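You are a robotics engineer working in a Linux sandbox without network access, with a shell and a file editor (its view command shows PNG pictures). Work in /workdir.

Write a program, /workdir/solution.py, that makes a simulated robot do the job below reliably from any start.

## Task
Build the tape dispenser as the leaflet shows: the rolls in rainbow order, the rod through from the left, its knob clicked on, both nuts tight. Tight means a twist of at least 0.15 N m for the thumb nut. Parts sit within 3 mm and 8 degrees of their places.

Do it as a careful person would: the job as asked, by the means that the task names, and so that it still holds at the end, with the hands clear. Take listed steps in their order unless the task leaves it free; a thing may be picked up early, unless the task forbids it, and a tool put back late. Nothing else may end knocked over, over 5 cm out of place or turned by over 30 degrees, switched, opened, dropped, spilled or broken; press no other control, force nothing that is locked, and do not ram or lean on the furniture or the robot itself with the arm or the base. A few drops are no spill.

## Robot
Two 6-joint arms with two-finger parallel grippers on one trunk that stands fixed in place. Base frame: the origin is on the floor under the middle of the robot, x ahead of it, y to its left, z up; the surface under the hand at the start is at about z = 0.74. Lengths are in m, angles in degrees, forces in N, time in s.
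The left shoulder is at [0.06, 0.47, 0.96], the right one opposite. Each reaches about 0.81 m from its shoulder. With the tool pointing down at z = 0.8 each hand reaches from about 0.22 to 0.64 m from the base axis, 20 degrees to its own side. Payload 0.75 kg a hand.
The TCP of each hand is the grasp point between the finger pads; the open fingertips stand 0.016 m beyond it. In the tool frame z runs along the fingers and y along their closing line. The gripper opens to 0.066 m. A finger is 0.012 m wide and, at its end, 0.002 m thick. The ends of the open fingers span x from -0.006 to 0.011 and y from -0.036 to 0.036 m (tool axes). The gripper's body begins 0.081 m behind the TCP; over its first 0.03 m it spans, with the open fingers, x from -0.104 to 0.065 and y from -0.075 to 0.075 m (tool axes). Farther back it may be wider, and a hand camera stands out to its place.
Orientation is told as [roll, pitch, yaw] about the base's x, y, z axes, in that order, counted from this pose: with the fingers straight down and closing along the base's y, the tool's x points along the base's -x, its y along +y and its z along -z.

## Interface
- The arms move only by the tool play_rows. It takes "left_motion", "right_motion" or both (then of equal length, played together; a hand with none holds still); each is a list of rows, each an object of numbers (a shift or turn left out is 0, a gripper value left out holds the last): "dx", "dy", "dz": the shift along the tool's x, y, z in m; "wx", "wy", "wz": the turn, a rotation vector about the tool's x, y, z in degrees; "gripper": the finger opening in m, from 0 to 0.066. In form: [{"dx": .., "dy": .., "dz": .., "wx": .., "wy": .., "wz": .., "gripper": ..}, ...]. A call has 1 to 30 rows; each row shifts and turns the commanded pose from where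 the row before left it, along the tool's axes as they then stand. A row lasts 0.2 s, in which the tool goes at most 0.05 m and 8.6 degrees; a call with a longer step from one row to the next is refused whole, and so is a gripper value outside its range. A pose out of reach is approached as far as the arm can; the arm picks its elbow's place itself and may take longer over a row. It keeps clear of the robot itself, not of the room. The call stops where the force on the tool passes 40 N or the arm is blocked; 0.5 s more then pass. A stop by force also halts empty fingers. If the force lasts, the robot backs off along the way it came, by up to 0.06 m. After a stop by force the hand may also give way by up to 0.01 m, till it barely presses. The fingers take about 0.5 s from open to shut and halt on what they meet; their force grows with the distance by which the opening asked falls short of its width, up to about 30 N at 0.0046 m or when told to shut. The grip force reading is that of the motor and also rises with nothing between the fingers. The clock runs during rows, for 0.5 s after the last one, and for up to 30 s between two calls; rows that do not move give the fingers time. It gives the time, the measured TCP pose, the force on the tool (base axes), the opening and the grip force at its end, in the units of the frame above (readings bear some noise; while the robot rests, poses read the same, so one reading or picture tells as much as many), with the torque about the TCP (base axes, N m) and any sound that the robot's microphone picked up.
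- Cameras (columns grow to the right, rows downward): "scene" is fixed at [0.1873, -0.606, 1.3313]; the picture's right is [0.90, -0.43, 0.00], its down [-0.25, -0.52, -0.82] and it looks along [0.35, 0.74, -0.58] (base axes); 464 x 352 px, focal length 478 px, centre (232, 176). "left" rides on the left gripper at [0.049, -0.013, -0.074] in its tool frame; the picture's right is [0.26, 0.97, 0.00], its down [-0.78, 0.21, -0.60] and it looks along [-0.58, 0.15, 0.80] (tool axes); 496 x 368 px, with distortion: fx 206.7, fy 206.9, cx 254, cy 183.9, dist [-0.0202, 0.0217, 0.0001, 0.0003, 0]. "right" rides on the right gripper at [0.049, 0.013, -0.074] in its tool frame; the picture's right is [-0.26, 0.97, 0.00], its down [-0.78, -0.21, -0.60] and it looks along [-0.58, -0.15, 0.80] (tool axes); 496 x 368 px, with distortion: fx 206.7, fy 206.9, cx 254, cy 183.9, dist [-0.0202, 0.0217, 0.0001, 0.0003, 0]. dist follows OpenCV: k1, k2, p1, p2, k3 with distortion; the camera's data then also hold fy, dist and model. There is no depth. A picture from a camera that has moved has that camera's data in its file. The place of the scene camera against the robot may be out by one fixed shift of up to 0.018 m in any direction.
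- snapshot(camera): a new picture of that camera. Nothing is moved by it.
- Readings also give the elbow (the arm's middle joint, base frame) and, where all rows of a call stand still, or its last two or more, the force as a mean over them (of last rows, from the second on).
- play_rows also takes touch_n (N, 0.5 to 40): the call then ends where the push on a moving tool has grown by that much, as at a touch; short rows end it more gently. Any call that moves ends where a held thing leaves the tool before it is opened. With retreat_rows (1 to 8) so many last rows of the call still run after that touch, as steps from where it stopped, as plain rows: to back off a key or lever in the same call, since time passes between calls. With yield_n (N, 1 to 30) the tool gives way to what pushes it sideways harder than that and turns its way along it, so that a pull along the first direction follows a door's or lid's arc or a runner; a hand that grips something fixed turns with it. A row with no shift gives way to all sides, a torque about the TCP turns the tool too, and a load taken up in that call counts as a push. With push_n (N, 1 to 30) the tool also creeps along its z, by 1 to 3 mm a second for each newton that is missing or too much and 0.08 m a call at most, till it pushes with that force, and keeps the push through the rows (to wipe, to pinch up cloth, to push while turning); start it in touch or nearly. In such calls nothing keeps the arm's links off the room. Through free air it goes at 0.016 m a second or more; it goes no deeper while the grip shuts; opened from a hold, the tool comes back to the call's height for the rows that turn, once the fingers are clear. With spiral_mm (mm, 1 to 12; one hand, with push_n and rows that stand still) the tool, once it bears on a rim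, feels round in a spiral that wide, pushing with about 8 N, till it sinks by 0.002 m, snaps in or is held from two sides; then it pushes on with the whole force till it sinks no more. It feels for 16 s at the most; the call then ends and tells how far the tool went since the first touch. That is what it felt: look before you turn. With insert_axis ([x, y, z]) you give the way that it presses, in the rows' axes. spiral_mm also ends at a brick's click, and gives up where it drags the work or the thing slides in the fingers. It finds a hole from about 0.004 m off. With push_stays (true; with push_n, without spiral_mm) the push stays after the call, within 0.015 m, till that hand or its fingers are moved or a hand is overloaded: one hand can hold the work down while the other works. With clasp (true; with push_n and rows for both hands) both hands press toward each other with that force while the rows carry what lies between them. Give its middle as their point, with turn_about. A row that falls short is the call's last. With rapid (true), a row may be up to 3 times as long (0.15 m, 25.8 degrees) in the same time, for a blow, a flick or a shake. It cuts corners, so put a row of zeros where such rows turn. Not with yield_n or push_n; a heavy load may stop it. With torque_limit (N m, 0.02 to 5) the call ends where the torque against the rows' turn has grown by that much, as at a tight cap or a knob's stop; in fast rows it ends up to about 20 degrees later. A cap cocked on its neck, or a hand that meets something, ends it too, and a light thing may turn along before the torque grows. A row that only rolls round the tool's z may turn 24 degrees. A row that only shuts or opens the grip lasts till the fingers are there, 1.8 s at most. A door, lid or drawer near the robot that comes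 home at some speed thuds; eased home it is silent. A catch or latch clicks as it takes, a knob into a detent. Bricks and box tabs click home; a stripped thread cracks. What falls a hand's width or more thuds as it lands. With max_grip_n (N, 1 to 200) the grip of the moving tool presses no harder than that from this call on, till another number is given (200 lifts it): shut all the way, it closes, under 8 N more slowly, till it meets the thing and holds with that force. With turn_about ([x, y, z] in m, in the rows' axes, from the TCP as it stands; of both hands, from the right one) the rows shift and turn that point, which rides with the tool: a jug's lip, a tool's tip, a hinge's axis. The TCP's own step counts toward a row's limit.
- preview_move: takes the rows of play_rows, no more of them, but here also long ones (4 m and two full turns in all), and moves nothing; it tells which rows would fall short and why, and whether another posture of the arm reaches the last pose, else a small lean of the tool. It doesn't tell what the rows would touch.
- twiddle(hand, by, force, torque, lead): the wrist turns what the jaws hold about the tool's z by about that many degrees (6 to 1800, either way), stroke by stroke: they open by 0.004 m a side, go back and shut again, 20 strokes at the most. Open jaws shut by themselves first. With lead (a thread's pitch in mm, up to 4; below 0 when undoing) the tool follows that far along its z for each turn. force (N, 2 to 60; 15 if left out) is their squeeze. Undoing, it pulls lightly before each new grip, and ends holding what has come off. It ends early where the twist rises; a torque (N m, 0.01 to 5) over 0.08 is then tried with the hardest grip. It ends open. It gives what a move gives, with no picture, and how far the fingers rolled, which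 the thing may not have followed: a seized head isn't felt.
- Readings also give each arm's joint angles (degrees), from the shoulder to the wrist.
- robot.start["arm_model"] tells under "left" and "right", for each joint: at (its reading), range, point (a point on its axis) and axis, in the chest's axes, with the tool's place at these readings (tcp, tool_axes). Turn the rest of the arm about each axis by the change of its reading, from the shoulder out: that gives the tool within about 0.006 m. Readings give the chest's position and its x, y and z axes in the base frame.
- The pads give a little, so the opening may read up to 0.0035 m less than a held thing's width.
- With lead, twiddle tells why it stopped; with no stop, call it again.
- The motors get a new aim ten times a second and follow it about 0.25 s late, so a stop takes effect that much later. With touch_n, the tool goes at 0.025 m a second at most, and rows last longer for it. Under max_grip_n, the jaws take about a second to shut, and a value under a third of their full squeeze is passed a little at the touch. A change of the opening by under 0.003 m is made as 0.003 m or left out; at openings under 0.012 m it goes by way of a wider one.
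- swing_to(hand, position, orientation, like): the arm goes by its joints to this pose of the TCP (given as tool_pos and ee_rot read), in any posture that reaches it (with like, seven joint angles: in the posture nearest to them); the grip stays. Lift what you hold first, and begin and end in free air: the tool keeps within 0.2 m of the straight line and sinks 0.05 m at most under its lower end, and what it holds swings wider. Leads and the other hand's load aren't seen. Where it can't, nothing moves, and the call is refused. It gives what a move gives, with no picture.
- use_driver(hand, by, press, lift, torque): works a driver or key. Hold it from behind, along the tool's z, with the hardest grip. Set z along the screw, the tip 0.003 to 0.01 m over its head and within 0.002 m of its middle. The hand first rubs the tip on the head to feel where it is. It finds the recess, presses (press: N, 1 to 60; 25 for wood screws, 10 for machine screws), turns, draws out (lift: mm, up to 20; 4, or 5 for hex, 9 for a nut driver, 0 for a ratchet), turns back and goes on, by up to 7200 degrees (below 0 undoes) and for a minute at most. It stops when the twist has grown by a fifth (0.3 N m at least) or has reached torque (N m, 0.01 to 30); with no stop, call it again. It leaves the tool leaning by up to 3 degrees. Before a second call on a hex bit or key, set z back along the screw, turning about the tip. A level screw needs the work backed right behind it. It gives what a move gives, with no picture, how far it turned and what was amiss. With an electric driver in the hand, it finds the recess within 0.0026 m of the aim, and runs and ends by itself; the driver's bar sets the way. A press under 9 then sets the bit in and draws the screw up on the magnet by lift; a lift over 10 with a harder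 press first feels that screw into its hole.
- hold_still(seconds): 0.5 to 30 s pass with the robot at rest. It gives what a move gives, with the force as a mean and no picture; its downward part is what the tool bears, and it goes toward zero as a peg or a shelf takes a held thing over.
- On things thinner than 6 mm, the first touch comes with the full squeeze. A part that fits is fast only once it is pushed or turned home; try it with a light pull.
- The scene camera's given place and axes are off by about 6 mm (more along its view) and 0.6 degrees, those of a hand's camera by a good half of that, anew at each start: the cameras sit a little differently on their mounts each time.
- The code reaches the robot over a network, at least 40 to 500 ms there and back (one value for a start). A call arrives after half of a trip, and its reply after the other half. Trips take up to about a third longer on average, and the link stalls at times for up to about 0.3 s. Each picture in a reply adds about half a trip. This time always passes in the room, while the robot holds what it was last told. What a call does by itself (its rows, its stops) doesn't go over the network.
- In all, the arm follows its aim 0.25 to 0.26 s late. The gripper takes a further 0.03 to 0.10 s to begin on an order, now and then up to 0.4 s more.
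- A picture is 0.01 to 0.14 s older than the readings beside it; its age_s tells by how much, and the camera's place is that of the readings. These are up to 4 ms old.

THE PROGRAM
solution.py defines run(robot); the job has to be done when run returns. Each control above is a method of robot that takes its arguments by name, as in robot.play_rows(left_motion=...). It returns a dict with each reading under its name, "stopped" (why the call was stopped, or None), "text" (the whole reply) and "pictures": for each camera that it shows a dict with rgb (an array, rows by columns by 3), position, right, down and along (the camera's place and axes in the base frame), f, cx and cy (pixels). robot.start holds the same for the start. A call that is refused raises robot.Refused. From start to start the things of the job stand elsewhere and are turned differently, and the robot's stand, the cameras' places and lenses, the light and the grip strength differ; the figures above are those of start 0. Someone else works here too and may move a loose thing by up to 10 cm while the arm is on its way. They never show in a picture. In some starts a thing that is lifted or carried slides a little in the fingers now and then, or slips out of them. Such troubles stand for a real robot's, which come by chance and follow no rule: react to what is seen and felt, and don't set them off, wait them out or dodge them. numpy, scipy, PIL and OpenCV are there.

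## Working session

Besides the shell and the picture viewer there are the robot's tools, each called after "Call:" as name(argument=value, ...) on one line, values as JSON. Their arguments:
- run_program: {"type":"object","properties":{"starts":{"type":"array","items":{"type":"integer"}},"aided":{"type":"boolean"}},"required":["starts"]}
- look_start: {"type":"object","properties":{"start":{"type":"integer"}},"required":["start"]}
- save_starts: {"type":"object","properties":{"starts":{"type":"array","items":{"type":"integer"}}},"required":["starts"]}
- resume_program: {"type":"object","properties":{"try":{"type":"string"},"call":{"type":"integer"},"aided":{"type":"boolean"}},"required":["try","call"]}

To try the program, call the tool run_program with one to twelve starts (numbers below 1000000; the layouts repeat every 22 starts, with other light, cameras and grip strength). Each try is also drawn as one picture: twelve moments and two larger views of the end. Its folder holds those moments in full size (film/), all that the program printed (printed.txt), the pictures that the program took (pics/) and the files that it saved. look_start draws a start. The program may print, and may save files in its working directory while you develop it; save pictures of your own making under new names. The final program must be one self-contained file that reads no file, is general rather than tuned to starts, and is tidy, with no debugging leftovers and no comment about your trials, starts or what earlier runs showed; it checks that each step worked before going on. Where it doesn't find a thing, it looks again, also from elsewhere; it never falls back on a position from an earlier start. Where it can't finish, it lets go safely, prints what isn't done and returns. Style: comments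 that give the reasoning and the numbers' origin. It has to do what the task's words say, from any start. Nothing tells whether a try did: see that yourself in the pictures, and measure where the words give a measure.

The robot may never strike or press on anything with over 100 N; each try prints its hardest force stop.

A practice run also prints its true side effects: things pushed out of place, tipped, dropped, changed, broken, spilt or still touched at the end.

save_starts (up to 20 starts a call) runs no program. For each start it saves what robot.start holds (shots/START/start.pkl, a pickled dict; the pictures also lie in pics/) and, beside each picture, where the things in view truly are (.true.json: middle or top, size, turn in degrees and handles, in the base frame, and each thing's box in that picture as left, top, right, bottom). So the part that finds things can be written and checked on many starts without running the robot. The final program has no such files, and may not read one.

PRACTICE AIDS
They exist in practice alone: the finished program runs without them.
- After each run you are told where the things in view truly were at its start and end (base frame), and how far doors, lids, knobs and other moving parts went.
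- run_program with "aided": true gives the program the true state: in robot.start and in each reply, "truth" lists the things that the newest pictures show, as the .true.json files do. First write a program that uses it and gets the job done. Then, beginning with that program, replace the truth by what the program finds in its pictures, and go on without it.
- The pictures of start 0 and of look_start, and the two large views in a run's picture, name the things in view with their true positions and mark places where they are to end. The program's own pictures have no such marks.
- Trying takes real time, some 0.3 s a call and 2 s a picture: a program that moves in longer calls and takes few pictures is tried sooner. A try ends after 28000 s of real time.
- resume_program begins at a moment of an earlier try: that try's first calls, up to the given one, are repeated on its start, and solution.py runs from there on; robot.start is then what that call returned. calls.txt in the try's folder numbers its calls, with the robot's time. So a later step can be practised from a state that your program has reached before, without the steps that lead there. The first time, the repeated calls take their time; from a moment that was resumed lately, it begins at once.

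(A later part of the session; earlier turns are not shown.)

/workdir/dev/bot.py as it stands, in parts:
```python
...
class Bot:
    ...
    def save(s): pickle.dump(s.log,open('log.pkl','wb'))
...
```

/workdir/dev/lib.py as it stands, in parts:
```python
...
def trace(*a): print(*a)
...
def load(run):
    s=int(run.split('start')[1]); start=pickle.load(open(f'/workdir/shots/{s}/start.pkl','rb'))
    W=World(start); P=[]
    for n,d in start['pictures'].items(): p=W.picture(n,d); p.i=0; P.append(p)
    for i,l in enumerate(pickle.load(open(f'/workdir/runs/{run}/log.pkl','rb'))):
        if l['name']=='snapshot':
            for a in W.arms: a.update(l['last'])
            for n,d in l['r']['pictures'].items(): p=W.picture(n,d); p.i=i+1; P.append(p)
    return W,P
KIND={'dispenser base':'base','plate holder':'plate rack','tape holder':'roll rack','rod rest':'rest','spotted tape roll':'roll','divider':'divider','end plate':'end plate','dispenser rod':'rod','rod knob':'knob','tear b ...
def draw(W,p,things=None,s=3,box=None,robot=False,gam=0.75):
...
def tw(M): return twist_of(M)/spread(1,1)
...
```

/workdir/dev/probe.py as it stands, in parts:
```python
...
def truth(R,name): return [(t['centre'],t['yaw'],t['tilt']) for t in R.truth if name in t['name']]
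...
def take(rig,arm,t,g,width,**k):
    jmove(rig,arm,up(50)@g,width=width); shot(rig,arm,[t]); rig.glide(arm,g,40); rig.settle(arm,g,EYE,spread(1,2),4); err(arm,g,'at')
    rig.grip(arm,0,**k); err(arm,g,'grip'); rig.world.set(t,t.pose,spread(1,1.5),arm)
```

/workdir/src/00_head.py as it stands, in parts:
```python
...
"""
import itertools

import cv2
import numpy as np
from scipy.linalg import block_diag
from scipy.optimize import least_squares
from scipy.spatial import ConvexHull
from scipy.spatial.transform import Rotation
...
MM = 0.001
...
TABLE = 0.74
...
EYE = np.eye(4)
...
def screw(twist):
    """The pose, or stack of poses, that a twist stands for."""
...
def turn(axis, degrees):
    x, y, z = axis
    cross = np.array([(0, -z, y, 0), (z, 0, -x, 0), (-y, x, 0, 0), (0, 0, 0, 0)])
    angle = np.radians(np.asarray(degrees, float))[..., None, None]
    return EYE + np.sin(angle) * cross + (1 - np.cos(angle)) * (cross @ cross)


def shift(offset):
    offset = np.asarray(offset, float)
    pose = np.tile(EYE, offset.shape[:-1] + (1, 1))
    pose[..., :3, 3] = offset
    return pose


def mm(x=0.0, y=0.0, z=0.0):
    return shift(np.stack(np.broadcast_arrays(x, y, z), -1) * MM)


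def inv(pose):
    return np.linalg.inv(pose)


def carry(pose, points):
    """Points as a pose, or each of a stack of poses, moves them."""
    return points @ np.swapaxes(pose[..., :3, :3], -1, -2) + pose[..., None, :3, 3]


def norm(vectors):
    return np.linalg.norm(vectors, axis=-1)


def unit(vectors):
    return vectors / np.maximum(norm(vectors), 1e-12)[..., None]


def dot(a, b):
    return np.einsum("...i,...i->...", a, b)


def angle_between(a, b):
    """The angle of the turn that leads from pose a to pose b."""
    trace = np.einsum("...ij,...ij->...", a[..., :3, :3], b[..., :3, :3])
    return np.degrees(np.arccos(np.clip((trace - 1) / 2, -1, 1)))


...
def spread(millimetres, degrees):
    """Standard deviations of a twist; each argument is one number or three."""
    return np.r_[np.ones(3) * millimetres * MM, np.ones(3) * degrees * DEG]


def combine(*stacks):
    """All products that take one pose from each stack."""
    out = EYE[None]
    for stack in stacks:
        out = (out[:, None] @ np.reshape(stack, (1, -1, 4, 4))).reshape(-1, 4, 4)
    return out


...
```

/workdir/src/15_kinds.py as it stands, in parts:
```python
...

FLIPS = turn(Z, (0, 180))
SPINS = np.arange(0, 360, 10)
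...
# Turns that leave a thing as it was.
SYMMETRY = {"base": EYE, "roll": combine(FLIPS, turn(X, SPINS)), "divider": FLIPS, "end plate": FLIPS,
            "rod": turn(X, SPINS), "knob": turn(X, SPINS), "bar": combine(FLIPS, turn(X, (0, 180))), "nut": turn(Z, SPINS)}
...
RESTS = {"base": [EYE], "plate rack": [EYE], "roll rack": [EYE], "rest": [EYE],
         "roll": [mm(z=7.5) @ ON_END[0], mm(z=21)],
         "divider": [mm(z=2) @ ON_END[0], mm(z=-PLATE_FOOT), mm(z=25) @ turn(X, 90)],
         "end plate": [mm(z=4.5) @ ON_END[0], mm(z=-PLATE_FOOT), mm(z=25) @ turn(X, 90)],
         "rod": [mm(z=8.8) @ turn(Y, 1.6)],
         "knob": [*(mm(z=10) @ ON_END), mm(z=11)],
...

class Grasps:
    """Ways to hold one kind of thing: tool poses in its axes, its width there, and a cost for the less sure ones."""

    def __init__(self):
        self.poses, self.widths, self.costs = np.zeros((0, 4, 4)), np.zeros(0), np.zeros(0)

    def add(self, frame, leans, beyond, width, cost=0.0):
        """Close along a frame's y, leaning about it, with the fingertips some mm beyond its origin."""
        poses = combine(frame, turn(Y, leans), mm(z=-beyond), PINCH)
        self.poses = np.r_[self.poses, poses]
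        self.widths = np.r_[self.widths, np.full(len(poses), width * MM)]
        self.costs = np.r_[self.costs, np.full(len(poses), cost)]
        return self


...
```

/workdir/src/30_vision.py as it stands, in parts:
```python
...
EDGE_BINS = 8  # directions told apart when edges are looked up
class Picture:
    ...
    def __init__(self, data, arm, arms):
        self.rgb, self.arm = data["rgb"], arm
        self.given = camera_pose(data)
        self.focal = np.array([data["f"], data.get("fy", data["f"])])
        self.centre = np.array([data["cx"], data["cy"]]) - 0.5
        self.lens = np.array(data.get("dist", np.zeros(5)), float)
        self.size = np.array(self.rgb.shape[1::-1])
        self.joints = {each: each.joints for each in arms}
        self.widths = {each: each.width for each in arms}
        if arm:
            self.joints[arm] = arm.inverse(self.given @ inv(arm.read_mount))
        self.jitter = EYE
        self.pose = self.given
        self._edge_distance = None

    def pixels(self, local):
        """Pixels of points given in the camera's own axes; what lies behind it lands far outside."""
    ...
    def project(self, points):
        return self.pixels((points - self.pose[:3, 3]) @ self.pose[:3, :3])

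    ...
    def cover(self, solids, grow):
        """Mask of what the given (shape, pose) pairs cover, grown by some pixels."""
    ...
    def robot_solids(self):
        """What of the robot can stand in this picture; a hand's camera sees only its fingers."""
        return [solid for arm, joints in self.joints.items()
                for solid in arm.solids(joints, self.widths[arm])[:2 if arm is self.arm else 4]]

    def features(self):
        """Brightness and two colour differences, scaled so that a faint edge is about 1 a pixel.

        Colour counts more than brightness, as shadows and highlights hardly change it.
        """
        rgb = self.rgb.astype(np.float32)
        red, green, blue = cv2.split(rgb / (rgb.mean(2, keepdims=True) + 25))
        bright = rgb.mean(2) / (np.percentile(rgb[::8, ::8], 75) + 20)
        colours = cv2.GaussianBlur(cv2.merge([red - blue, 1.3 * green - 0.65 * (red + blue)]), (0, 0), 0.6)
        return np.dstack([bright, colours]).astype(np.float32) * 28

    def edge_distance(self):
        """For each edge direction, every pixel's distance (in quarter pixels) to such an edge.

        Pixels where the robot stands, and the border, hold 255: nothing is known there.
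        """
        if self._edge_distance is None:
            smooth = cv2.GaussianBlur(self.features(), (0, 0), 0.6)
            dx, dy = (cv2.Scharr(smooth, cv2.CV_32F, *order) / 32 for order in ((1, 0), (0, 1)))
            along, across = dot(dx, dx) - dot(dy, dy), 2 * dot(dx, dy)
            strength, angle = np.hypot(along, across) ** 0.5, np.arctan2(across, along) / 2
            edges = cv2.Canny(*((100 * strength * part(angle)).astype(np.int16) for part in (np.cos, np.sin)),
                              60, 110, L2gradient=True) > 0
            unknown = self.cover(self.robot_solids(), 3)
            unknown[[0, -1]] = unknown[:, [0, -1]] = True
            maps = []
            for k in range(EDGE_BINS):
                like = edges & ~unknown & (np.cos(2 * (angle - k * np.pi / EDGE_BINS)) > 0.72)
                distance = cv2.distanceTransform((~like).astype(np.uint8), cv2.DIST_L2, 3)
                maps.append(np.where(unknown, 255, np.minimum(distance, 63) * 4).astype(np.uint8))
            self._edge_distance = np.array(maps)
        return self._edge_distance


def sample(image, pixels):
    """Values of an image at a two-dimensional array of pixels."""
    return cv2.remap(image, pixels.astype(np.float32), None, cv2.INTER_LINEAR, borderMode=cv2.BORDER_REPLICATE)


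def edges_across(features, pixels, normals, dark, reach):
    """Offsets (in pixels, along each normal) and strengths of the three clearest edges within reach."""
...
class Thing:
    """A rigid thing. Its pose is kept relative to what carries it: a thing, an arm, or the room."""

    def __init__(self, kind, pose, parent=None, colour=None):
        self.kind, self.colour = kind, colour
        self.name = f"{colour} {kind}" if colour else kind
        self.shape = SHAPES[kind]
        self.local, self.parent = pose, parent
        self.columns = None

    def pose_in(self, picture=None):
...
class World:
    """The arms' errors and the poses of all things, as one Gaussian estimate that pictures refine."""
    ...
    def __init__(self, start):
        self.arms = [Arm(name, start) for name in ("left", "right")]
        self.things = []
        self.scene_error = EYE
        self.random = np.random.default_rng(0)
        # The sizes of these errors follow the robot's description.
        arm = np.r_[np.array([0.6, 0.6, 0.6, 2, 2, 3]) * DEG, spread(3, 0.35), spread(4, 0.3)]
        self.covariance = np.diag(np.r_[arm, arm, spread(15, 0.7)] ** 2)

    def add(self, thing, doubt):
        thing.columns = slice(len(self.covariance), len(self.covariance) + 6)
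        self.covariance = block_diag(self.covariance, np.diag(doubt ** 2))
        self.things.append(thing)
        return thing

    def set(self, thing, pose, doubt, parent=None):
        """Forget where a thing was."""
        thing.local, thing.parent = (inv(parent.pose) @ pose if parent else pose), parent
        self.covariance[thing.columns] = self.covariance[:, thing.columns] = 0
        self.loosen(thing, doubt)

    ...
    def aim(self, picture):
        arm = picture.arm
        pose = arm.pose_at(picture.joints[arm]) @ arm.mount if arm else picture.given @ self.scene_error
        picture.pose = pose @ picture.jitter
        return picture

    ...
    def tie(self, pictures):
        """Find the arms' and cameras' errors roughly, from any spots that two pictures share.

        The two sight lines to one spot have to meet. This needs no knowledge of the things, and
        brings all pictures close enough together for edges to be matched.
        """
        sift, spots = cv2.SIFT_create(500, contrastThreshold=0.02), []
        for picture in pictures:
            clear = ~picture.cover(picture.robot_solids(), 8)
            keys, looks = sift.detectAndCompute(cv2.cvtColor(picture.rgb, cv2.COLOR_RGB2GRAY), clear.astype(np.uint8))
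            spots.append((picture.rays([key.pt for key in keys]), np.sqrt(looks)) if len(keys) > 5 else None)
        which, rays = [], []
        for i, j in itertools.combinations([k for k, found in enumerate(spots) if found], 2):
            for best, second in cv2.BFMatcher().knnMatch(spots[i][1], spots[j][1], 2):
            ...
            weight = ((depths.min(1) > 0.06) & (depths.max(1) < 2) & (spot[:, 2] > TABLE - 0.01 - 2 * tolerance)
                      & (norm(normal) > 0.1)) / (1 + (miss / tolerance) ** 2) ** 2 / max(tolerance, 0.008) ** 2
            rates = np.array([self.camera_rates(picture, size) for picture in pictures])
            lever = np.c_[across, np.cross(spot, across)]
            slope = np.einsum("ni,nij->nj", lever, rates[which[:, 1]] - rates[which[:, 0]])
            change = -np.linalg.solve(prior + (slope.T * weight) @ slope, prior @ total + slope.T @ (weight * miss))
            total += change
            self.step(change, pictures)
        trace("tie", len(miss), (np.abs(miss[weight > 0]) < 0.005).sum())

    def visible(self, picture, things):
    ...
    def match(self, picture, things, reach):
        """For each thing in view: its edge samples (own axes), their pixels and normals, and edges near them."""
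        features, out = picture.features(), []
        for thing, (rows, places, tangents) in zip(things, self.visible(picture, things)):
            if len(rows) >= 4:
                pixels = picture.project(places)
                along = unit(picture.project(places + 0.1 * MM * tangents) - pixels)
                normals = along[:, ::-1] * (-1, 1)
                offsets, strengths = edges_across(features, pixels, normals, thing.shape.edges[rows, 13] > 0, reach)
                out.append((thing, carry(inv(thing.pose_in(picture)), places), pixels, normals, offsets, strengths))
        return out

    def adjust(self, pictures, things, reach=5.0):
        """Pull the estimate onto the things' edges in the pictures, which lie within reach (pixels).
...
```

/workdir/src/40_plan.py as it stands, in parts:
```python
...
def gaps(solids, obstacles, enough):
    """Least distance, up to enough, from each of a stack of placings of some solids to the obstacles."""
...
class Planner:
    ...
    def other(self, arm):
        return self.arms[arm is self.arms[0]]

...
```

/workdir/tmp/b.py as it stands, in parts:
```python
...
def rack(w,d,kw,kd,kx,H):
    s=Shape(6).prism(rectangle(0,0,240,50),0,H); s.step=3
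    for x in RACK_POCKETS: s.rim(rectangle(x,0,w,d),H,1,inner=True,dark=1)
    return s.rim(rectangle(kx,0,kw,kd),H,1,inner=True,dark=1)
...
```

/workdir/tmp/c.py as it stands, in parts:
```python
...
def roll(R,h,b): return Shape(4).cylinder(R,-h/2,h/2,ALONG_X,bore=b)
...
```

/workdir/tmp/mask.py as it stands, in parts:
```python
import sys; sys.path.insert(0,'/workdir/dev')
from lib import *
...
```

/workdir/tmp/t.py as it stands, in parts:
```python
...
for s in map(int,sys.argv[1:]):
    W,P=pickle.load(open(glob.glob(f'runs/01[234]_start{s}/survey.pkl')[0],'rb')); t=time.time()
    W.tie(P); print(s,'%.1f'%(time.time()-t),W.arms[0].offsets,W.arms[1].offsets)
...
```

View /workdir/tmp/a.png

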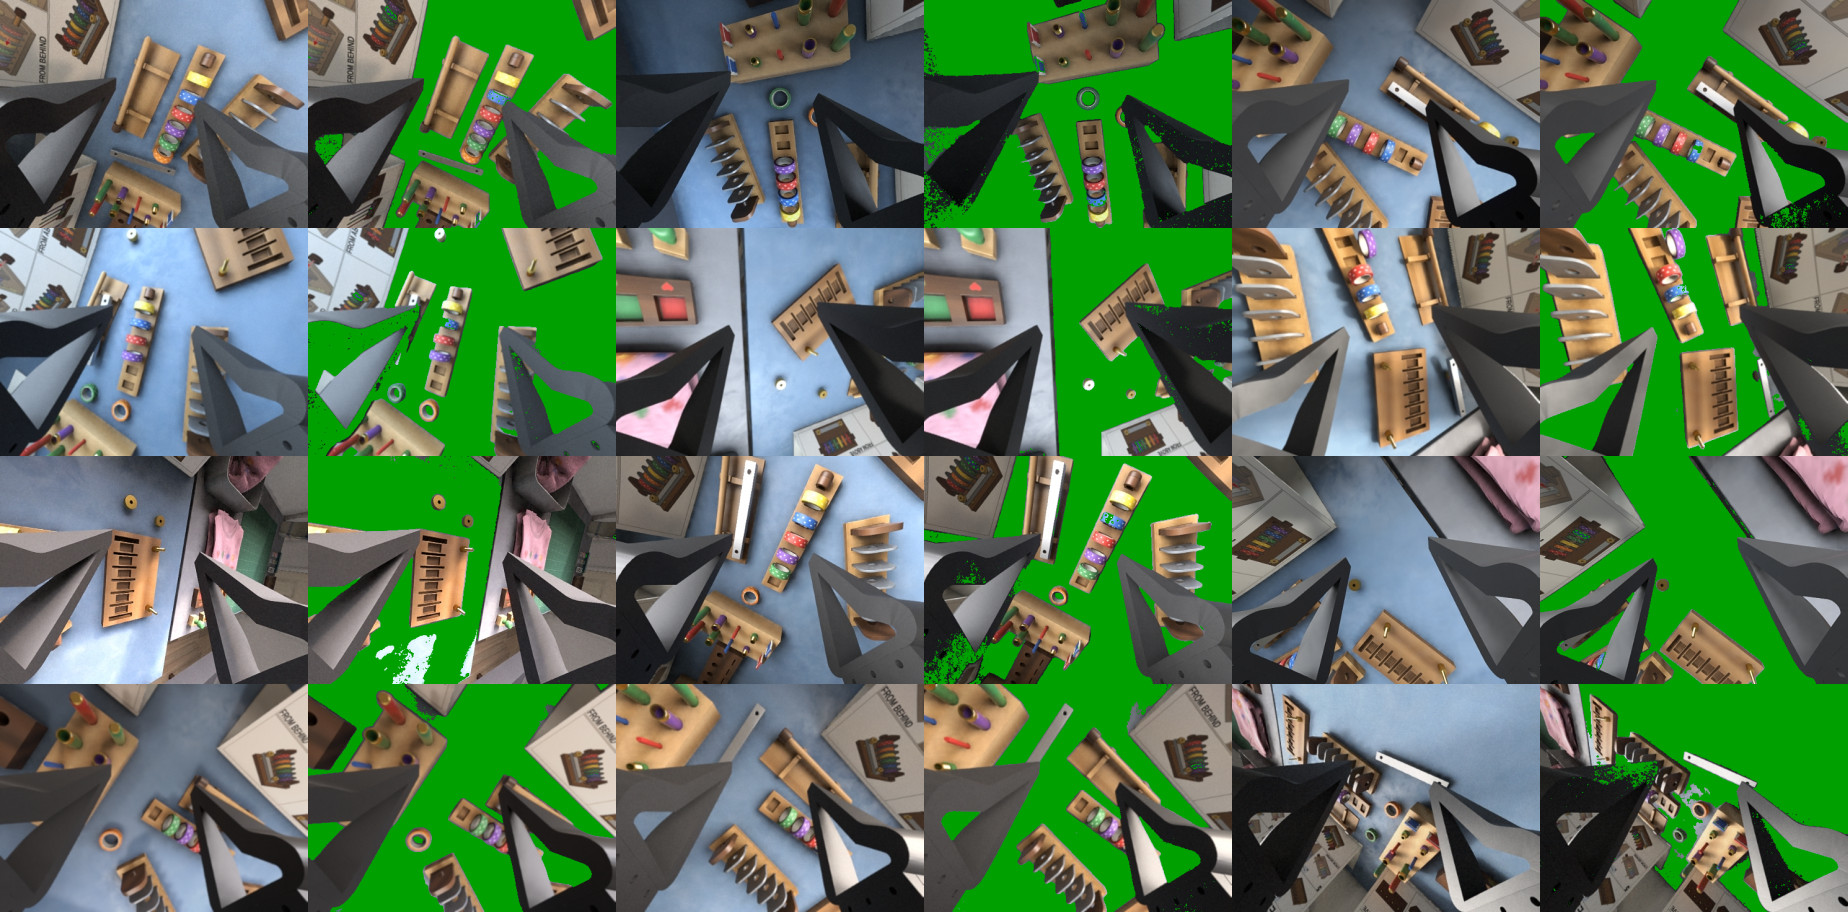

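```bash
cd /workdir && python3 - <<'E'
s=open('src/30_vision.py').read()
s=s.replace("        self._edge_distance = None\n","")
s=s.replace("    def features(self):","""    @cached_property
    def hidden(self):
        \"\"\"Mask of the robot and of the picture's border, where nothing is known.\"\"\"
        mask = self.cover(self.robot_solids(), 4)
        mask[[0, -1]] = mask[:, [0, -1]] = True
        return mask

    def index(self, pixels):
        \"\"\"Rows and columns of the nearest pixels; what lies outside gets the border.\"\"\"
        nearest = np.clip(pixels + 0.5, 0, self.size - 1).astype(np.int32)
        return nearest[..., 1], nearest[..., 0]

    def tints(self):
        \"\"\"Colours as complex numbers: the angle is the hue, the size is the saturation.\"\"\"
        rgb = cv2.GaussianBlur(self.rgb, (0, 0), 0.8).astype(np.float32)
        return rgb @ np.exp(2j * np.pi / 3 * np.arange(3)).astype(np.complex64) / (rgb.mean(2) + 5)

    @cached_property
    def features(self):""")
a=s.index("    def edge_distance(self):"); b=s.index("def sample(")
s=s[:a]+'''    @cached_property
    def edge_distance(self):
        """For each edge direction, every pixel's distance (in quarter pixels) to such an edge; 255 if hidden."""
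        smooth = cv2.GaussianBlur(self.features, (0, 0), 0.6)
        dx, dy = (cv2.Scharr(smooth, cv2.CV_32F, *order) / 32 for order in ((1, 0), (0, 1)))
        along, across = dot(dx, dx) - dot(dy, dy), 2 * dot(dx, dy)
        strength, angle = np.hypot(along, across) ** 0.5, np.arctan2(across, along) / 2
        edges = cv2.Canny(*((100 * strength * part(angle)).astype(np.int16) for part in (np.cos, np.sin)),
                          60, 110, L2gradient=True) > 0
        maps = []
        for k in range(EDGE_BINS):
            like = edges & ~self.hidden & (np.cos(2 * (angle - k * np.pi / EDGE_BINS)) > 0.72)
            distance = cv2.distanceTransform((~like).astype(np.uint8), cv2.DIST_L2, 3)
            maps.append(np.where(self.hidden, 255, np.minimum(distance, 63) * 4).astype(np.uint8))
        return np.array(maps)


'''+s[b:]
s=s.replace("features, out = picture.features(), []","out = []").replace("edges_across(features, pixels, normals, thing","edges_across(picture.features, pixels, normals, thing")
s=s.replace("""        trace("tie", len(miss), (np.abs(miss[weight > 0]) < 0.005).sum())
""","""        return spot[(weight > 0) & (np.abs(miss) < 0.004)]
""").replace("for edges to be matched.\n","for edges to be matched. Returns the spots' places.\n")
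s=s.replace("""    def set(self, thing""","""    def save(self):
        return ([(arm.offsets, arm.mount, arm.root) for arm in self.arms], self.scene_error, self.covariance.copy(),
                [(thing, thing.local, thing.parent) for thing in self.things])

    def restore(self, saved, pictures=()):
        errors, self.scene_error, covariance, things = saved
        self.covariance, self.things = covariance.copy(), [each[0] for each in things]
        for arm, each in zip(self.arms, errors):
            arm.offsets, arm.mount, arm.root = each
        for thing, local, parent in things:
            thing.local, thing.parent = local, parent
        for picture in pictures:
            picture.jitter = EYE
            self.aim(picture)

    def set(self, thing""")
s=s.replace("""    def add(self, thing, doubt):
        thing.columns = slice(len(self.covariance), len(self.covariance) + 6)
        self.covariance = block_diag(self.covariance, np.diag(doubt ** 2))
        self.things.append(thing)
        return thing

""","")
s=s.replace('''        """Forget where a thing was."""
''','''        """Put a thing into the estimate, and forget where it was."""
        if thing not in self.things:
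            self.things.append(thing)
''')
s=s.replace('''    def __init__(self, kind, pose, parent=None, colour=None):
        self.kind, self.colour = kind, colour
        self.name = f"{colour} {kind}" if colour else kind
        self.shape = SHAPES[kind]
        self.local, self.parent = pose, parent
        self.columns = None
''','''    def __init__(self, kind, first_column):
        self.kind = self.name = kind
        self.shape = SHAPES[kind]
        self.local, self.parent = EYE, None
        self.columns = slice(first_column, first_column + 6)
''')
s=s.replace('''        self.things = []
        self.scene_error''','''        self.kit = [Thing(kind, self.SCENE.stop + 6 * k) for k, kind in enumerate(KIT)]
        self.things = []  # those whose place is known
        self.scene_error''')
s=s.replace("np.r_[arm, arm, spread(15, 0.7)] ** 2","np.r_[arm, arm, spread(15, 0.7), np.ones(6 * len(KIT))] ** 2")
open('src/30_vision.py','w').write(s)
s=open('src/00_head.py').read(); s=s.replace("import itertools\n","import itertools\nfrom functools import cached_property\n").replace("from scipy.optimize import least_squares","from scipy.optimize import linear_sum_assignment").replace("import ConvexHull","import ConvexHull, KDTree"); open('src/00_head.py','w').write(s)
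s=open('src/15_kinds.py').read()
s=s.replace("FLIPS = turn","""CARRIERS = ["base", "plate rack", "roll rack", "rest"]
PLATES = ["divider", "end plate"]
KIT = CARRIERS + 2 * ["end plate"] + 5 * ["divider"] + 6 * ["roll"] + ["knob", "rod", "bar", "nut", "nut"]

FLIPS = turn""")
s=s.replace('SYMMETRY = {"base": EYE, "roll"','SYMMETRY = {"base": EYE, "plate rack": FLIPS, "roll rack": EYE, "rest": EYE,\n            "roll"')
s=s.replace('''

class Grasps:''','''
# Where each kind of part can sit on the base or a rack.
SEATS = {("divider", "base"): mm(SLOTS[1:-1], AXIS_Y, AXIS_Z), ("divider", "plate rack"): mm(RACK_SLOTS[1:-1], 0, AXIS_Z),
         ("end plate", "base"): mm(SLOTS[::6], AXIS_Y, AXIS_Z), ("end plate", "plate rack"): mm(RACK_SLOTS[::6], 0, AXIS_Z),
         ("roll", "base"): mm(POCKETS, AXIS_Y, ROLL_Z), ("roll", "roll rack"): mm(RACK_POCKETS, 0, 28.8),
         ("rod", "base"): mm([-4], AXIS_Y, AXIS_Z), ("rod", "rest"): mm(0, 24.5, 22) @ FLIPS,
         ("knob", "base"): mm([95], AXIS_Y, AXIS_Z), ("knob", "roll rack"): mm([102], 0, 21),
         ("bar", "base"): mm([0], STUD_Y, 34), ("bar", "rest"): mm([0], -22, 22),
         ("nut", "base"): mm(STUDS, STUD_Y, 47.5)}


class Grasps:''')
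open('src/15_kinds.py','w').write(s)
E
cat > src/45_find.py <<'E'
# ---------------------------------------------------------------------------- finding things

# The air over the table, in cells of 4 mm at some heights (mm).
CELL = 4 * MM
GRID = np.moveaxis(np.mgrid[0.16:0.84:CELL, -0.52:0.52:CELL], 0, -1)
LEVELS = np.array([2, 6, 10, 15, 21, 28, 36, 46, 58, 72, 86, 100])
LEVEL_OF = np.abs(np.arange(101)[:, None] - LEVELS).argmin(1)
ON_TABLE = spread((4, 4, 0.02), (0.01, 0.01, 3))
ANYHOW = spread(3, 6)
HUES = np.exp(1j * np.radians([0, 27, 55, 130, 215, 275]))  # of the rainbow's colours


def cell_of(points):
    cells = np.clip((points[..., :2] - GRID[0, 0]) / CELL + 0.5, 0, np.subtract(GRID.shape[:2], 1)).astype(np.int32)
    return cells[..., 0], cells[..., 1]


def disc(radius):
    return cv2.getStructuringElement(cv2.MORPH_ELLIPSE, (2 * radius + 1,) * 2)


def tops_of(things):
    """The height (mm) of these things over each cell."""
    tops = np.zeros(GRID.shape[:2], np.float32)
    for thing in things:
        for hull in thing.shape.hulls:
            corners = carry(thing.pose, hull.corners)
            outline = cv2.convexHull(np.stack(cell_of(corners)[::-1], -1))
            tops = np.maximum(tops, cv2.fillConvexPoly(0 * tops, outline, (corners[:, 2].max() - TABLE) / MM))
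    return tops


def mismatch(shape, poses, pictures, samples, cap):
    """For each pose: how far its edges lie from like edges in the pictures, as a share of the cap (pixels)."""
    rows = np.unique(np.linspace(0, len(shape.edges) - 1, samples).astype(int))
    # A pose that is hardly seen must not win, so each starts with a few poor samples.
    total, count = np.full(len(poses), 0.3 * len(rows)), np.full(len(poses), 0.4 * len(rows))
    for picture in pictures:
        between = inv(picture.pose) @ poses
        shown = np.flatnonzero(picture.inside(picture.pixels(between[:, :3, 3]), -10))
        for near in np.array_split(shown, len(shown) // 1500 + 1):
            turned = np.swapaxes(between[near, :3, :3], 1, 2)
            places, tangents, seen = shape.facing(-dot(turned, between[near, None, :3, 3]), rows)
            places, tangents = carry(between[near], places), tangents @ turned
            along = tangents[..., :2] * places[..., 2:] - places[..., :2] * tangents[..., 2:]
            bins = np.rint(np.arctan2(along[..., 0], -along[..., 1]) / np.pi * EDGE_BINS).astype(int) % EDGE_BINS
            distance = picture.edge_distance[(bins, *picture.index(picture.pixels(places)))]
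            seen &= distance < 255
            total[near] += (np.minimum(distance / (4 * cap), 1) * seen).sum(1)
            count[near] += seen.sum(1)
    return total / count


def apart(kind, poses, pose):
    """How far (m) each of the poses leaves a thing's corners from where one pose has them, its symmetry aside."""
    corners = np.vstack([hull.corners for hull in SHAPES[kind].hulls])
    return KDTree(carry(pose, corners)).query(carry(poses, corners[::3]))[0].max(-1)


class Clutter:
    """How high the things that are not part of the kit stand, at the most."""

    def __init__(self, heights):
        self.heights = heights.astype(np.float32)
        self.distances = cv2.distanceTransform((heights == 0).astype(np.uint8), cv2.DIST_L2, 3) * CELL

    def height(self, points):
        heights = self.heights[cell_of(points)]
        return np.where(heights > 0, TABLE + heights * MM, 0)

    def distance(self, points):
        return self.distances[cell_of(points)]


class Search:
    """Finds things anywhere in a set of pictures that were taken while nothing moved."""

    def __init__(self, world, pictures):
        self.world, self.pictures = world, pictures
        self.carve()

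    def mat_tint(self, arm):
        """The commonest colour that a camera sees on the middle of the table."""
        if arm not in self.world.mat:
            spots = np.insert(GRID[30:110:4, 65:195:4].reshape(-1, 2), 2, TABLE, 1)
            tints = np.concatenate([np.where(picture.hidden, np.nan, picture.tints())[picture.index(picture.project(spots))]
                                    for picture in self.pictures if picture.arm is arm])
            tints = tints[~np.isnan(tints)]
            self.world.mat[arm] = max(tints[::len(tints) // 200 + 1], key=lambda tint: (np.abs(tints - tint) < 0.09).sum())
        return self.world.mat[arm]

    def carve(self):
        """A cell is empty if the mat shows through it; full is the belief, from 0 to 1, that it is not."""
        seen, empty = np.zeros((2, len(LEVELS), *GRID.shape[:2]), np.float32)
        for picture in self.pictures:
            if picture.arm:
                tints = picture.tints() / self.mat_tint(picture.arm)
                mat = (np.abs(tints.real - 1.12) < 0.58) & (np.abs(tints.imag) < 0.22) & ~picture.hidden
                for k, level in enumerate(LEVELS):
                    index = picture.index(picture.project(np.insert(GRID, 2, TABLE + level * MM, 2)))
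                    seen[k] += ~picture.hidden[index]
                    empty[k] += mat[index]
        self.seen = seen[0] >= 2
        self.full = np.clip(1 - 2.5 * empty / (seen + 0.1), 0, 1)

    def clutter(self, spots):
        """What fills cells and is no known thing. Spots that several pictures share show what is taller than the cells."""
        heights = np.r_[0, LEVELS + 4][np.cumprod(self.full > 0.6, 0).sum(0)].astype(np.float32)
        heights[(cv2.dilate(tops_of(self.world.things), disc(2)) > 0) | (heights < 8)] = 0
        heights = cv2.morphologyEx(heights, cv2.MORPH_OPEN, disc(2))
        spots = np.unique(spots[heights[cell_of(spots)] > LEVELS[-1]].round(2), axis=0)
        spots = spots[KDTree(spots).query_ball_point(spots, 0.03, return_length=True) > 3]
        tall = 0 * heights
        np.maximum.at(tall, cell_of(spots), (spots[:, 2] - TABLE) / MM)
        return Clutter(np.where(heights > LEVELS[-1], np.maximum(heights, cv2.dilate(tall, disc(7))), heights))

    def guesses(self, kind, turns, count, near=None):
        """The likeliest poses for a thing that lies, turned in one of the given ways, on the table or on known things."""
        hulls, tops = SHAPES[kind].hulls, cv2.erode(tops_of(self.world.things), disc(1))
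        unknown = self.full * (LEVELS[:, None, None] > cv2.dilate(tops, disc(2)))
        points = np.vstack([hull.points for hull in hulls])
        inward = np.vstack([np.clip(hull.centre - hull.points, -3 * MM, 3 * MM) for hull in hulls])
        some = self.world.random.permutation(len(points))[:40]
        wanted = self.seen & (self.full[0] > 0.3) & (cv2.erode(self.full[0], disc(20)) < 0.5)
        wanted = cv2.morphologyEx(wanted.astype(np.uint8), cv2.MORPH_CLOSE, disc(5)) > 0  # a roll is hollow
        if near is not None:
            wanted &= norm(GRID - near[:2]) < 0.13
        stride = 2 if hulls[-1].radius > 0.05 or kind in CARRIERS else 1
        cells = np.argwhere(wanted[::stride, ::stride]) * stride
        pad = 40
        tops, full, unknown = (np.pad(each, [(0, 0), (pad, pad), (pad, pad)], "edge") for each in (tops[None], self.full, unknown))
        strides = np.array([tops.shape[2], 1])
        places, best = ((cells + pad) @ strides)[:, None], []
        for turned in turns:
            outline, inner, outer = (carry(turned, points[some] + share * inward[some]) for share in (0, 1, -2.5))
            steps = [np.rint(each[:, :2] / CELL).astype(int) @ strides for each in (outline, inner, outer)]
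            rise = (tops.take(places + steps[0]) - outline[:, 2] / MM).max(1)
            inside, outside = (places + step + tops.size * LEVEL_OF.take((rise[:, None] + each[:, 2] / MM).astype(int), mode="clip")
                               for step, each in zip(steps[1:], (inner, outer)))
            score = (2 * full.take(inside) + 0.5 * unknown.take(inside) - unknown.take(outside)).mean(1)
            keep = np.argsort(-score)[:5 * count // len(turns) + 20]
            best.append((score[keep], shift(np.c_[GRID[tuple(cells[keep].T)], TABLE + rise[keep] * MM]) @ turned))
        scores, poses = (np.concatenate(each) for each in zip(*best))
        return poses[np.argsort(-scores)[:count]]

    def refine(self, kind, poses, doubt):
        """The few poses, unlike each other and inside no known thing, that fit best after a random walk downhill."""
        shape, others = SHAPES[kind], [(thing.shape, thing.pose) for thing in self.world.things if thing.kind not in CARRIERS]
        others += [(thing.shape, thing.pose) for thing in self.world.things if kind in CARRIERS]

        def fittest(poses, costs, count):
            poses, chosen = poses[np.argsort(costs)[:30 * count]], []
            poses = poses[gaps([(shape, poses)], others, 1 * MM) > -3 * MM]
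            while len(poses) and len(chosen) < count:
                chosen.append(poses[0])
                poses = poses[apart(kind, poses, poses[0]) > 7 * MM]
            return np.reshape(chosen, (-1, 4, 4))

        poses = fittest(poses, mismatch(shape, poses, self.pictures, 30, 7), 12)
        for size in np.geomspace(0.9, 0.2, 8):
            steps = self.world.random.normal(size=(len(poses), 24, 6)) * doubt * size
            steps[:, 0] = 0
            tried = poses[:, None] @ screw(steps)
            costs = mismatch(shape, tried.reshape(-1, 4, 4), self.pictures, 80, 2 + 3 * size).reshape(-1, 24)
            poses, costs = tried[np.arange(len(poses)), costs.argmin(1)], costs.min(1)
        return fittest(poses, costs, 3)

    def views_of(self, pose, count):
        """The pictures that show a place largest."""
        shown = [picture for picture in self.pictures
                 if not picture.hidden[picture.index(picture.project(carry(pose, np.outer((-0.03, 0, 0.03), X))))].all()]
        return sorted(shown, key=lambda picture: norm(picture.pose[:3, 3] - pose[:3, 3]) / picture.focal[0])[:count]

    def accept(self, thing, poses, doubt, parent=None):
        """Take the pose whose edges the pictures bear out best, if they do."""
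        world, saved, best = self.world, self.world.save(), (0.6, None)
        for pose in poses:
            pictures = self.views_of(pose, 20 if thing.kind in CARRIERS else 8)
            world.set(thing, pose, doubt, parent)
            share, count = world.adjust(pictures, [thing])[thing]
            trace("   try", thing.name, pose[:3, 3] / MM, "%.2f" % share, count, tw(inv(pose) @ thing.pose))
            if count >= 20 and share > best[0]:
                best = share, world.save()
            world.restore(saved, pictures)
        world.restore(best[1] or saved, self.pictures)
        return best[1] is not None

    def find(self, thing, near=None):
        """Look in the free seats first, then for the thing lying plainly, then for it leaning on something."""
        kind, known = thing.kind, self.world.things
        seats = [(carrier, pose) for carrier in known for pose in carrier.pose @ SEATS.get((kind, carrier.kind), np.zeros((0, 4, 4)))
                 if all(norm(other.pose[:3, 3] - pose[:3, 3]) > 8 * MM for other in known if other.kind == kind)]
        if seats:
            costs = mismatch(thing.shape, np.array([pose for _, pose in seats]), self.pictures, 200, 4)
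            for k in np.argsort(costs)[:2]:
                if self.accept(thing, [seats[k][1]], spread(1.5, 3), seats[k][0]):
                    return True
        doubt = ON_TABLE if kind in CARRIERS else ANYHOW
        for turns, count in ((turns_of(kind), 1000), (turns_of(kind, self.world.random), 12000)):
            if self.accept(thing, self.refine(kind, self.guesses(kind, turns, count, near), doubt), doubt):
                return True
        return False

    def hue_of(self, roll):
        """The hue of a roll's tape, as a complex number of size 1."""
        normals = turn(X, SPINS)[:, :3, 2] @ roll.pose[:3, :3].T
        spots, tints = roll.pose[:3, 3] + 21 * MM * normals, []
        for picture in self.views_of(roll.pose, 10):
            index = picture.index(picture.project(spots))
            facing = (dot(normals, unit(picture.pose[:3, 3] - spots)) > 0.3) & (normals[:, 2] > normals[:, 2].max() - 0.4)
            tints.extend(picture.tints()[index][facing & ~picture.hidden[index]])
        middle = complex(np.median(np.real(tints)), np.median(np.imag(tints))) if tints else 0
        return middle / (abs(middle) + 1e-9)


def turns_of(kind, random=None):
    """A thing's plain ways to lie, at every yaw; with a random source, leaning ones."""
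    long = kind in CARRIERS + ["rod", "bar"]
    turns = combine(turn(Z, np.arange(0, 360, 4 if long else 10)), RESTS[kind])
    turns[:, :3, 3] = 0
    if random and kind not in CARRIERS:
        leans = random.normal(size=(700, 6)) * spread(0, (8, 8, 2) if long else (25, 25, 5))
        return screw(leans) @ turns[random.integers(len(turns), size=len(leans))]
    chosen = []
    while len(turns):
        chosen.append(turns[0])
        turns = turns[angle_between(turns[:, None], combine(turns[0], SYMMETRY[kind])).min(1) > 1]
    return np.array(chosen)
E
sed -i 's/        self.random = np.random.default_rng(0)/        self.random = np.random.default_rng(0)\n        self.mat = {}  # its colour in each camera/' src/30_vision.py
cat > tmp/f.py <<'E'
import sys; sys.path.insert(0,'/workdir/dev')
import lib
from lib import *
sys.path.insert(0,'/workdir'); from truth import truth
if not os.environ.get('V'): lib.trace=lambda *a:None
for s in map(int,sys.argv[1:]):
    W0,P=pickle.load(open(glob.glob(f'runs/01[234]_start{s}/survey.pkl')[0],'rb')); t0=time.time()
    W=World(pickle.load(open(f'shots/{s}/start.pkl','rb'))); W.arms=W0.arms
    C=W.covariance[:42,:42].copy()
    spots=W.tie(P); S=Search(W,P); miss=[]
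    for t in W.kit:
        t1=time.time(); ok=S.find(t); lib.trace(t.name,ok,'%.1f'%(time.time()-t1))
        if not ok: miss.append(t.name)
        if t.kind=='plate rack': S.carve()
    for t in W.things: W.set(t,t.pose,ON_TABLE if t.kind in CARRIERS else ANYHOW,t.parent)
    W.covariance[:42,:42]=C; r=W.adjust(P,W.things,3); W.clutter=S.clutter(spots)
    rolls=[t for t in W.things if t.kind=='roll']; hues=np.array([S.hue_of(t) for t in rolls])
    for i,j in zip(*linear_sum_assignment(np.abs(hues[:,None]-HUES)**2)): rolls[i].name=RAINBOW[j]+' roll'
    E=[]
    for T in truth(s):
        c=[t.pose[:3,3]+(.027*Z if t.kind=='base' else 0) for t in W.things if t.kind==KIND[T['name']]]
        if c: e=np.array(c)-T['centre']; E.append(e[norm(e).argmin()]/MM)
    E=np.array(E); m=np.median(E,0)
    print(s,'%.0fs'%(time.time()-t0),'miss',miss,'gauge',m.round(1),'worst %.1f'%norm(E-m).max(),'low',[(t.name,round(float(v[0]),2)) for t,v in r.items() if v[0]<.7],'hues',np.sort(np.angle(hues,1)).astype(int),flush=True)
    for p in P:
        for k in('features','edge_distance','hidden'): p.__dict__.pop(k,None)
    pickle.dump((W,P),open(f'tmp/f{s}.pkl','wb'))
E
V=1 python3 tmp/f.py 5 | sed 's/  */ /g'
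```

```text
 try base [ 415.30 -216.58 739.98] 0.95 4501 [ 0.22 -0.20 0.00 -0.00 0.00 -0.11]
 try base [ 476.64 145.84 739.99] 0.34 4751 [-0.05 0.49 0.00 -0.00 0.00 0.27]
 try base [ 471.19 166.57 739.98] 0.39 4747 [ 0.04 0.23 0.00 -0.00 -0.00 -0.87]
base True 2.0
 try plate rack [ 426.70 152.75 739.99] 0.66 2633 [ 0.02 0.25 0.00 0.00 -0.00 -0.13]
 try plate rack [ 428.22 183.47 740.01] 0.52 2677 [ 0.35 0.65 0.00 0.00 0.00 0.13]
 try plate rack [ 425.53 121.98 740.01] 0.51 2868 [-0.31 0.26 0.00 0.00 0.00 0.52]
plate rack True 1.3
 try roll rack [ 506.55 142.49 739.95] 0.79 2376 [-0.32 -0.03 0.00 -0.00 -0.00 -0.06]
 try roll rack [ 506.62 177.04 740.00] 0.71 2385 [-0.15 0.10 0.00 0.00 0.00 0.19]
 try roll rack [ 507.01 160.63 739.98] 0.62 2359 [-0.40 0.41 0.00 0.00 0.00 -0.00]
roll rack True 1.1
 try rest [ 619.40 175.69 740.03] 0.82 2322 [ 0.20 0.30 0.00 0.00 0.00 0.18]
 try rest [ 620.30 175.50 740.00] 0.71 2372 [-0.15 0.31 0.00 -0.00 -0.00 -0.27]
 try rest [ 620.44 165.01 740.04] 0.71 2361 [ 0.36 0.07 0.00 -0.00 0.00 0.17]
rest True 1.3
 try end plate [ 422.64 59.60 773.00] 0.91 291 [-0.09 -0.18 -0.16 0.01 -0.11 -0.29]
end plate True 0.1
 try end plate [ 430.16 245.42 772.97] 0.92 435 [ 0.18 0.15 -0.14 0.19 -0.23 -0.10]
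end plate True 0.1
 try divider [ 428.90 214.44 772.98] 0.92 411 [-0.01 0.25 -0.05 -0.09 0.12 0.03]
divider True 0.1
 try divider [ 427.65 183.47 772.98] 0.92 418 [-0.06 0.25 -0.06 0.27 -0.11 0.14]
divider True 0.1
 try divider [ 426.40 152.49 772.99] 0.92 417 [-0.14 0.23 -0.10 0.25 0.10 0.18]
divider True 0.1
 try divider [ 423.90 90.54 772.99] 0.92 341 [-0.15 0.13 0.02 0.17 -0.02 0.18]
divider True 0.1
 try divider [ 425.15 121.52 772.99] 0.95 346 [-0.20 0.22 -0.06 0.22 0.13 0.20]
divider True 0.1
 try roll [ 506.50 108.63 768.73] 0.91 392 [ 0.07 0.07 0.18 0.00 -0.53 -0.25]
roll True 0.1
 try roll [ 506.46 176.63 768.76] 0.93 422 [-0.05 -0.02 0.16 0.00 -0.33 -0.00]
roll True 0.1
 try roll [ 506.48 142.63 768.75] 0.93 423 [-0.02 -0.02 0.34 -0.00 -0.46 0.04]
roll True 0.1
 try roll [ 370.28 -207.89 770.97] 0.42 339 [ 0.51 -0.31 0.23 -0.00 -0.60 0.48]
 try roll [ 506.44 210.63 768.77] 0.43 354 [ 0.12 -0.09 -0.56 0.00 1.09 -1.59]
 try roll [ 541.97 18.43 762.23] 0.95 377 [-0.66 -0.19 -0.88 0.46 1.41 -0.12]
 try roll [ 544.58 267.25 760.77] 0.93 369 [-0.00 0.35 0.39 -0.00 1.02 0.64]
 try roll [ 507.78 318.77 747.91] 0.87 498 [ 0.07 0.11 0.11 -0.03 3.89 3.14]
roll True 1.3
 try roll [ 370.08 -207.81 770.97] 0.42 339 [ 0.53 -0.38 0.28 -0.00 -0.52 0.30]
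 try roll [ 506.24 210.64 768.77] 0.42 354 [ 0.13 -0.05 -0.54 0.00 1.04 -1.62]
 try roll [ 543.97 267.73 761.33] 0.93 369 [-0.28 -0.00 -0.13 -0.00 -0.25 -0.66]
 try roll [ 507.94 319.02 747.16] 0.89 497 [-0.54 -0.10 -0.09 -0.10 4.55 1.15]
 try roll [ 467.06 -163.91 753.46] 0.50 356 [ 0.01 -0.42 -0.19 -0.00 0.96 3.51]
roll True 1.5
 try roll [ 370.11 -207.75 770.97] 0.42 339 [ 0.53 -0.32 0.28 -0.00 -0.53 0.41]
 try roll [ 506.24 210.70 768.77] 0.42 354 [ 0.08 -0.16 -0.60 0.00 1.09 -1.37]
 try roll [ 507.84 318.69 748.11] 0.88 497 [ 0.28 0.27 -0.12 -0.02 0.63 3.14]
 try roll [ 435.22 220.43 777.09] 0.54 351 [ 0.06 0.80 0.38 -0.02 0.35 0.40]
 try roll [ 501.05 241.55 753.28] 0.40 442 [-0.18 0.02 -0.55 -0.01 1.75 -3.70]
roll True 1.5
 try knob [ 506.40 40.65 760.91] 0.84 181 [-0.31 -0.18 0.29 0.01 1.16 -0.77]
knob True 0.1
 try rod [ 644.03 176.91 762.02] 0.90 723 [ 1.04 0.26 -0.58 0.00 -0.00 -0.01]
rod True 0.1
 try bar [ 429.60 -255.98 773.97] 0.24 793 [ 0.34 -0.13 -1.13 0.45 -0.26 -0.37]
 try bar [ 597.60 174.24 762.03] 0.26 1017 [ 0.70 0.86 0.61 -1.24 1.01 0.47]
 try bar [ 407.91 -164.89 749.93] 0.66 851 [-1.33 0.07 -0.13 -1.40 -0.22 -0.56]
 try bar [ 400.61 -167.85 749.50] 0.58 826 [-2.00 0.23 0.36 -1.30 0.69 0.34]
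 try bar [ 390.31 -173.48 752.49] 0.60 736 [-1.55 1.33 -1.83 -3.84 0.77 0.72]
bar True 1.9
 try nut [ 495.55 -231.47 787.49] 0.37 319 [-0.31 0.32 -0.73 -0.28 -0.34 0.00]
 try nut [ 364.35 -280.32 787.45] 0.35 226 [-0.01 0.02 -0.23 0.38 -0.42 0.00]
 try nut [ 613.88 -175.66 748.11] 0.97 277 [ 0.30 -0.01 -0.15 2.38 0.08 0.22]
 try nut [ 613.88 -175.69 752.81] 0.69 326 [ 0.17 -0.03 -0.24 -2.64 0.81 0.06]
 try nut [636.58 -52.42 747.04] 0.92 288 [-0.27 -0.34 0.95 -4.38 -1.11 -0.38]
nut True 2.0
 try nut [ 495.47 -231.47 787.49] 0.36 319 [-0.29 0.35 -0.77 -0.38 -0.27 0.00]
 try nut [ 364.27 -280.30 787.45] 0.35 226 [ 0.00 0.02 -0.28 0.27 -0.39 0.00]
 try nut [636.02 -53.24 747.26] 0.93 290 [ 0.24 0.17 0.68 -1.10 -1.38 -0.29]
 try nut [636.30 -53.07 752.52] 0.65 359 [ 0.01 -0.06 -0.41 -1.72 -5.35 -0.04]
 try nut [639.34 -51.98 749.76] 0.67 305 [ 0.45 0.62 0.03 2.04 -0.40 0.31]
nut True 1.5
5 22s miss [] gauge [-3.50 2.60 0.30] worst 246.2 low [('bar', 0.63)] hues [-140 -95 2 22 58 128]
```

```bash
cd /workdir && python3 - <<'E'
s=open('src/45_find.py').read()
s=s.replace("def guesses(self, kind, turns, count, near=None):","def guesses(self, kind, turns, count, alone, near):")
s=s.replace("0.5 * unknown.take(inside)","alone * unknown.take(inside)")
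s=s.replace("for turns, count in ((turns_of(kind), 1000), (turns_of(kind, self.world.random), 12000)):","for way in ((turns_of(kind), 1000, 1.5), (turns_of(kind, self.world.random), 12000, 0.5)):").replace("self.guesses(kind, turns, count, near)","self.guesses(kind, *way, near)")
s=s.replace("self.world.save(), (0.6, None)","self.world.save(), (0.55 if thing.kind in CARRIERS else 0.72, None)")
s=s.replace(""" for thing in self.world.things if thing.kind not in CARRIERS]
        others += [(thing.shape, thing.pose) for thing in self.world.things if kind in CARRIERS]
""",""" for thing in self.world.things]
""")
open('src/45_find.py','w').write(s)
E
(V=1 python3 tmp/f.py $(seq 0 10) > tmp/f0.txt &  V=1 python3 tmp/f.py $(seq 11 21) > tmp/f1.txt; wait); cat tmp/f0.txt tmp/f1.txt | grep miss | sed 's/  */ /g'
```

```text
0 49s miss ['roll'] gauge [ 2.80 -2.80 -0.00] worst 34.1 low [] hues [-140 -92 2 59 124]
1 23s miss [] gauge [-0.30 1.10 0.20] worst 3.7 low [] hues [-141 -90 2 23 60 127]
2 18s miss [] gauge [-2.40 3.50 0.00] worst 3.2 low [] hues [-141 -76 4 26 56 111]
3 22s miss [] gauge [ 1.10 3.90 0.00] worst 3.5 low [] hues [-141 -103 0 24 59 139]
4 50s miss ['roll', 'knob'] gauge [ 0.60 -0.30 0.00] worst 33.5 low [] hues [-140 -87 4 57 117]
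5 27s miss [] gauge [-3.70 2.60 0.20] worst 3.5 low [] hues [-140 -95 2 22 58 127]
6 81s miss ['roll', 'nut'] gauge [-0.70 4.40 0.10] worst 33.9 low [] hues [-142 -89 3 58 123]
7 156s miss ['end plate', 'divider', 'divider', 'divider', 'divider', 'divider', 'roll', 'bar'] gauge [ 9.90 -4.70 0.40] worst 184.6 low [('plate rack', 0.58)] hues [-144 -106 -1 61 148]
8 48s miss ['nut'] gauge [ 1.60 2.30 0.20] worst 3.6 low [] hues [-144 -84 4 24 59 122]
9 20s miss [] gauge [ 0.50 2.80 -0.00] worst 3.6 low [] hues [-143 -89 2 25 61 126]
10 21s miss [] gauge [ 4.30 -3.70 0.00] worst 3.4 low [] hues [-140 -83 2 22 56 110]
11 19s miss [] gauge [ 4.10 0.00 0.00] worst 3.2 low [] hues [-143 -92 2 23 59 125]
12 23s miss [] gauge [-0.10 -1.70 0.10] worst 3.6 low [] hues [-142 -88 3 22 59 122]
13 21s miss [] gauge [-2.30 1.30 0.00] worst 3.3 low [] hues [-141 -99 2 24 59 137]
14 20s miss [] gauge [ 0.00 2.40 0.10] worst 3.7 low [] hues [-138 -82 3 23 49 113]
15 34s miss ['roll'] gauge [11.00 -5.10 0.10] worst 124.7 low [] hues [-141 -82 3 59 116]
16 18s miss [] gauge [ 1.10 -0.10 0.00] worst 3.4 low [] hues [-141 -95 2 23 61 128]
17 24s miss [] gauge [ 2.30 2.10 0.00] worst 4.0 low [] hues [-139 -81 4 23 56 113]
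18 35s miss [] gauge [ 2.40 0.60 0.10] worst 3.4 low [] hues [-141 -85 4 24 58 122]
19 55s miss ['roll', 'bar', 'nut'] gauge [-1.60 2.50 0.00] worst 33.9 low [] hues [-140 -91 1 62 126]
20 22s miss [] gauge [ 0.20 1.90 0.00] worst 3.3 low [] hues [-142 -88 3 24 57 122]
21 27s miss ['bar'] gauge [ 4.80 -5.10 0.10] worst 3.6 low [] hues [-143 -96 2 26 59 137]
```

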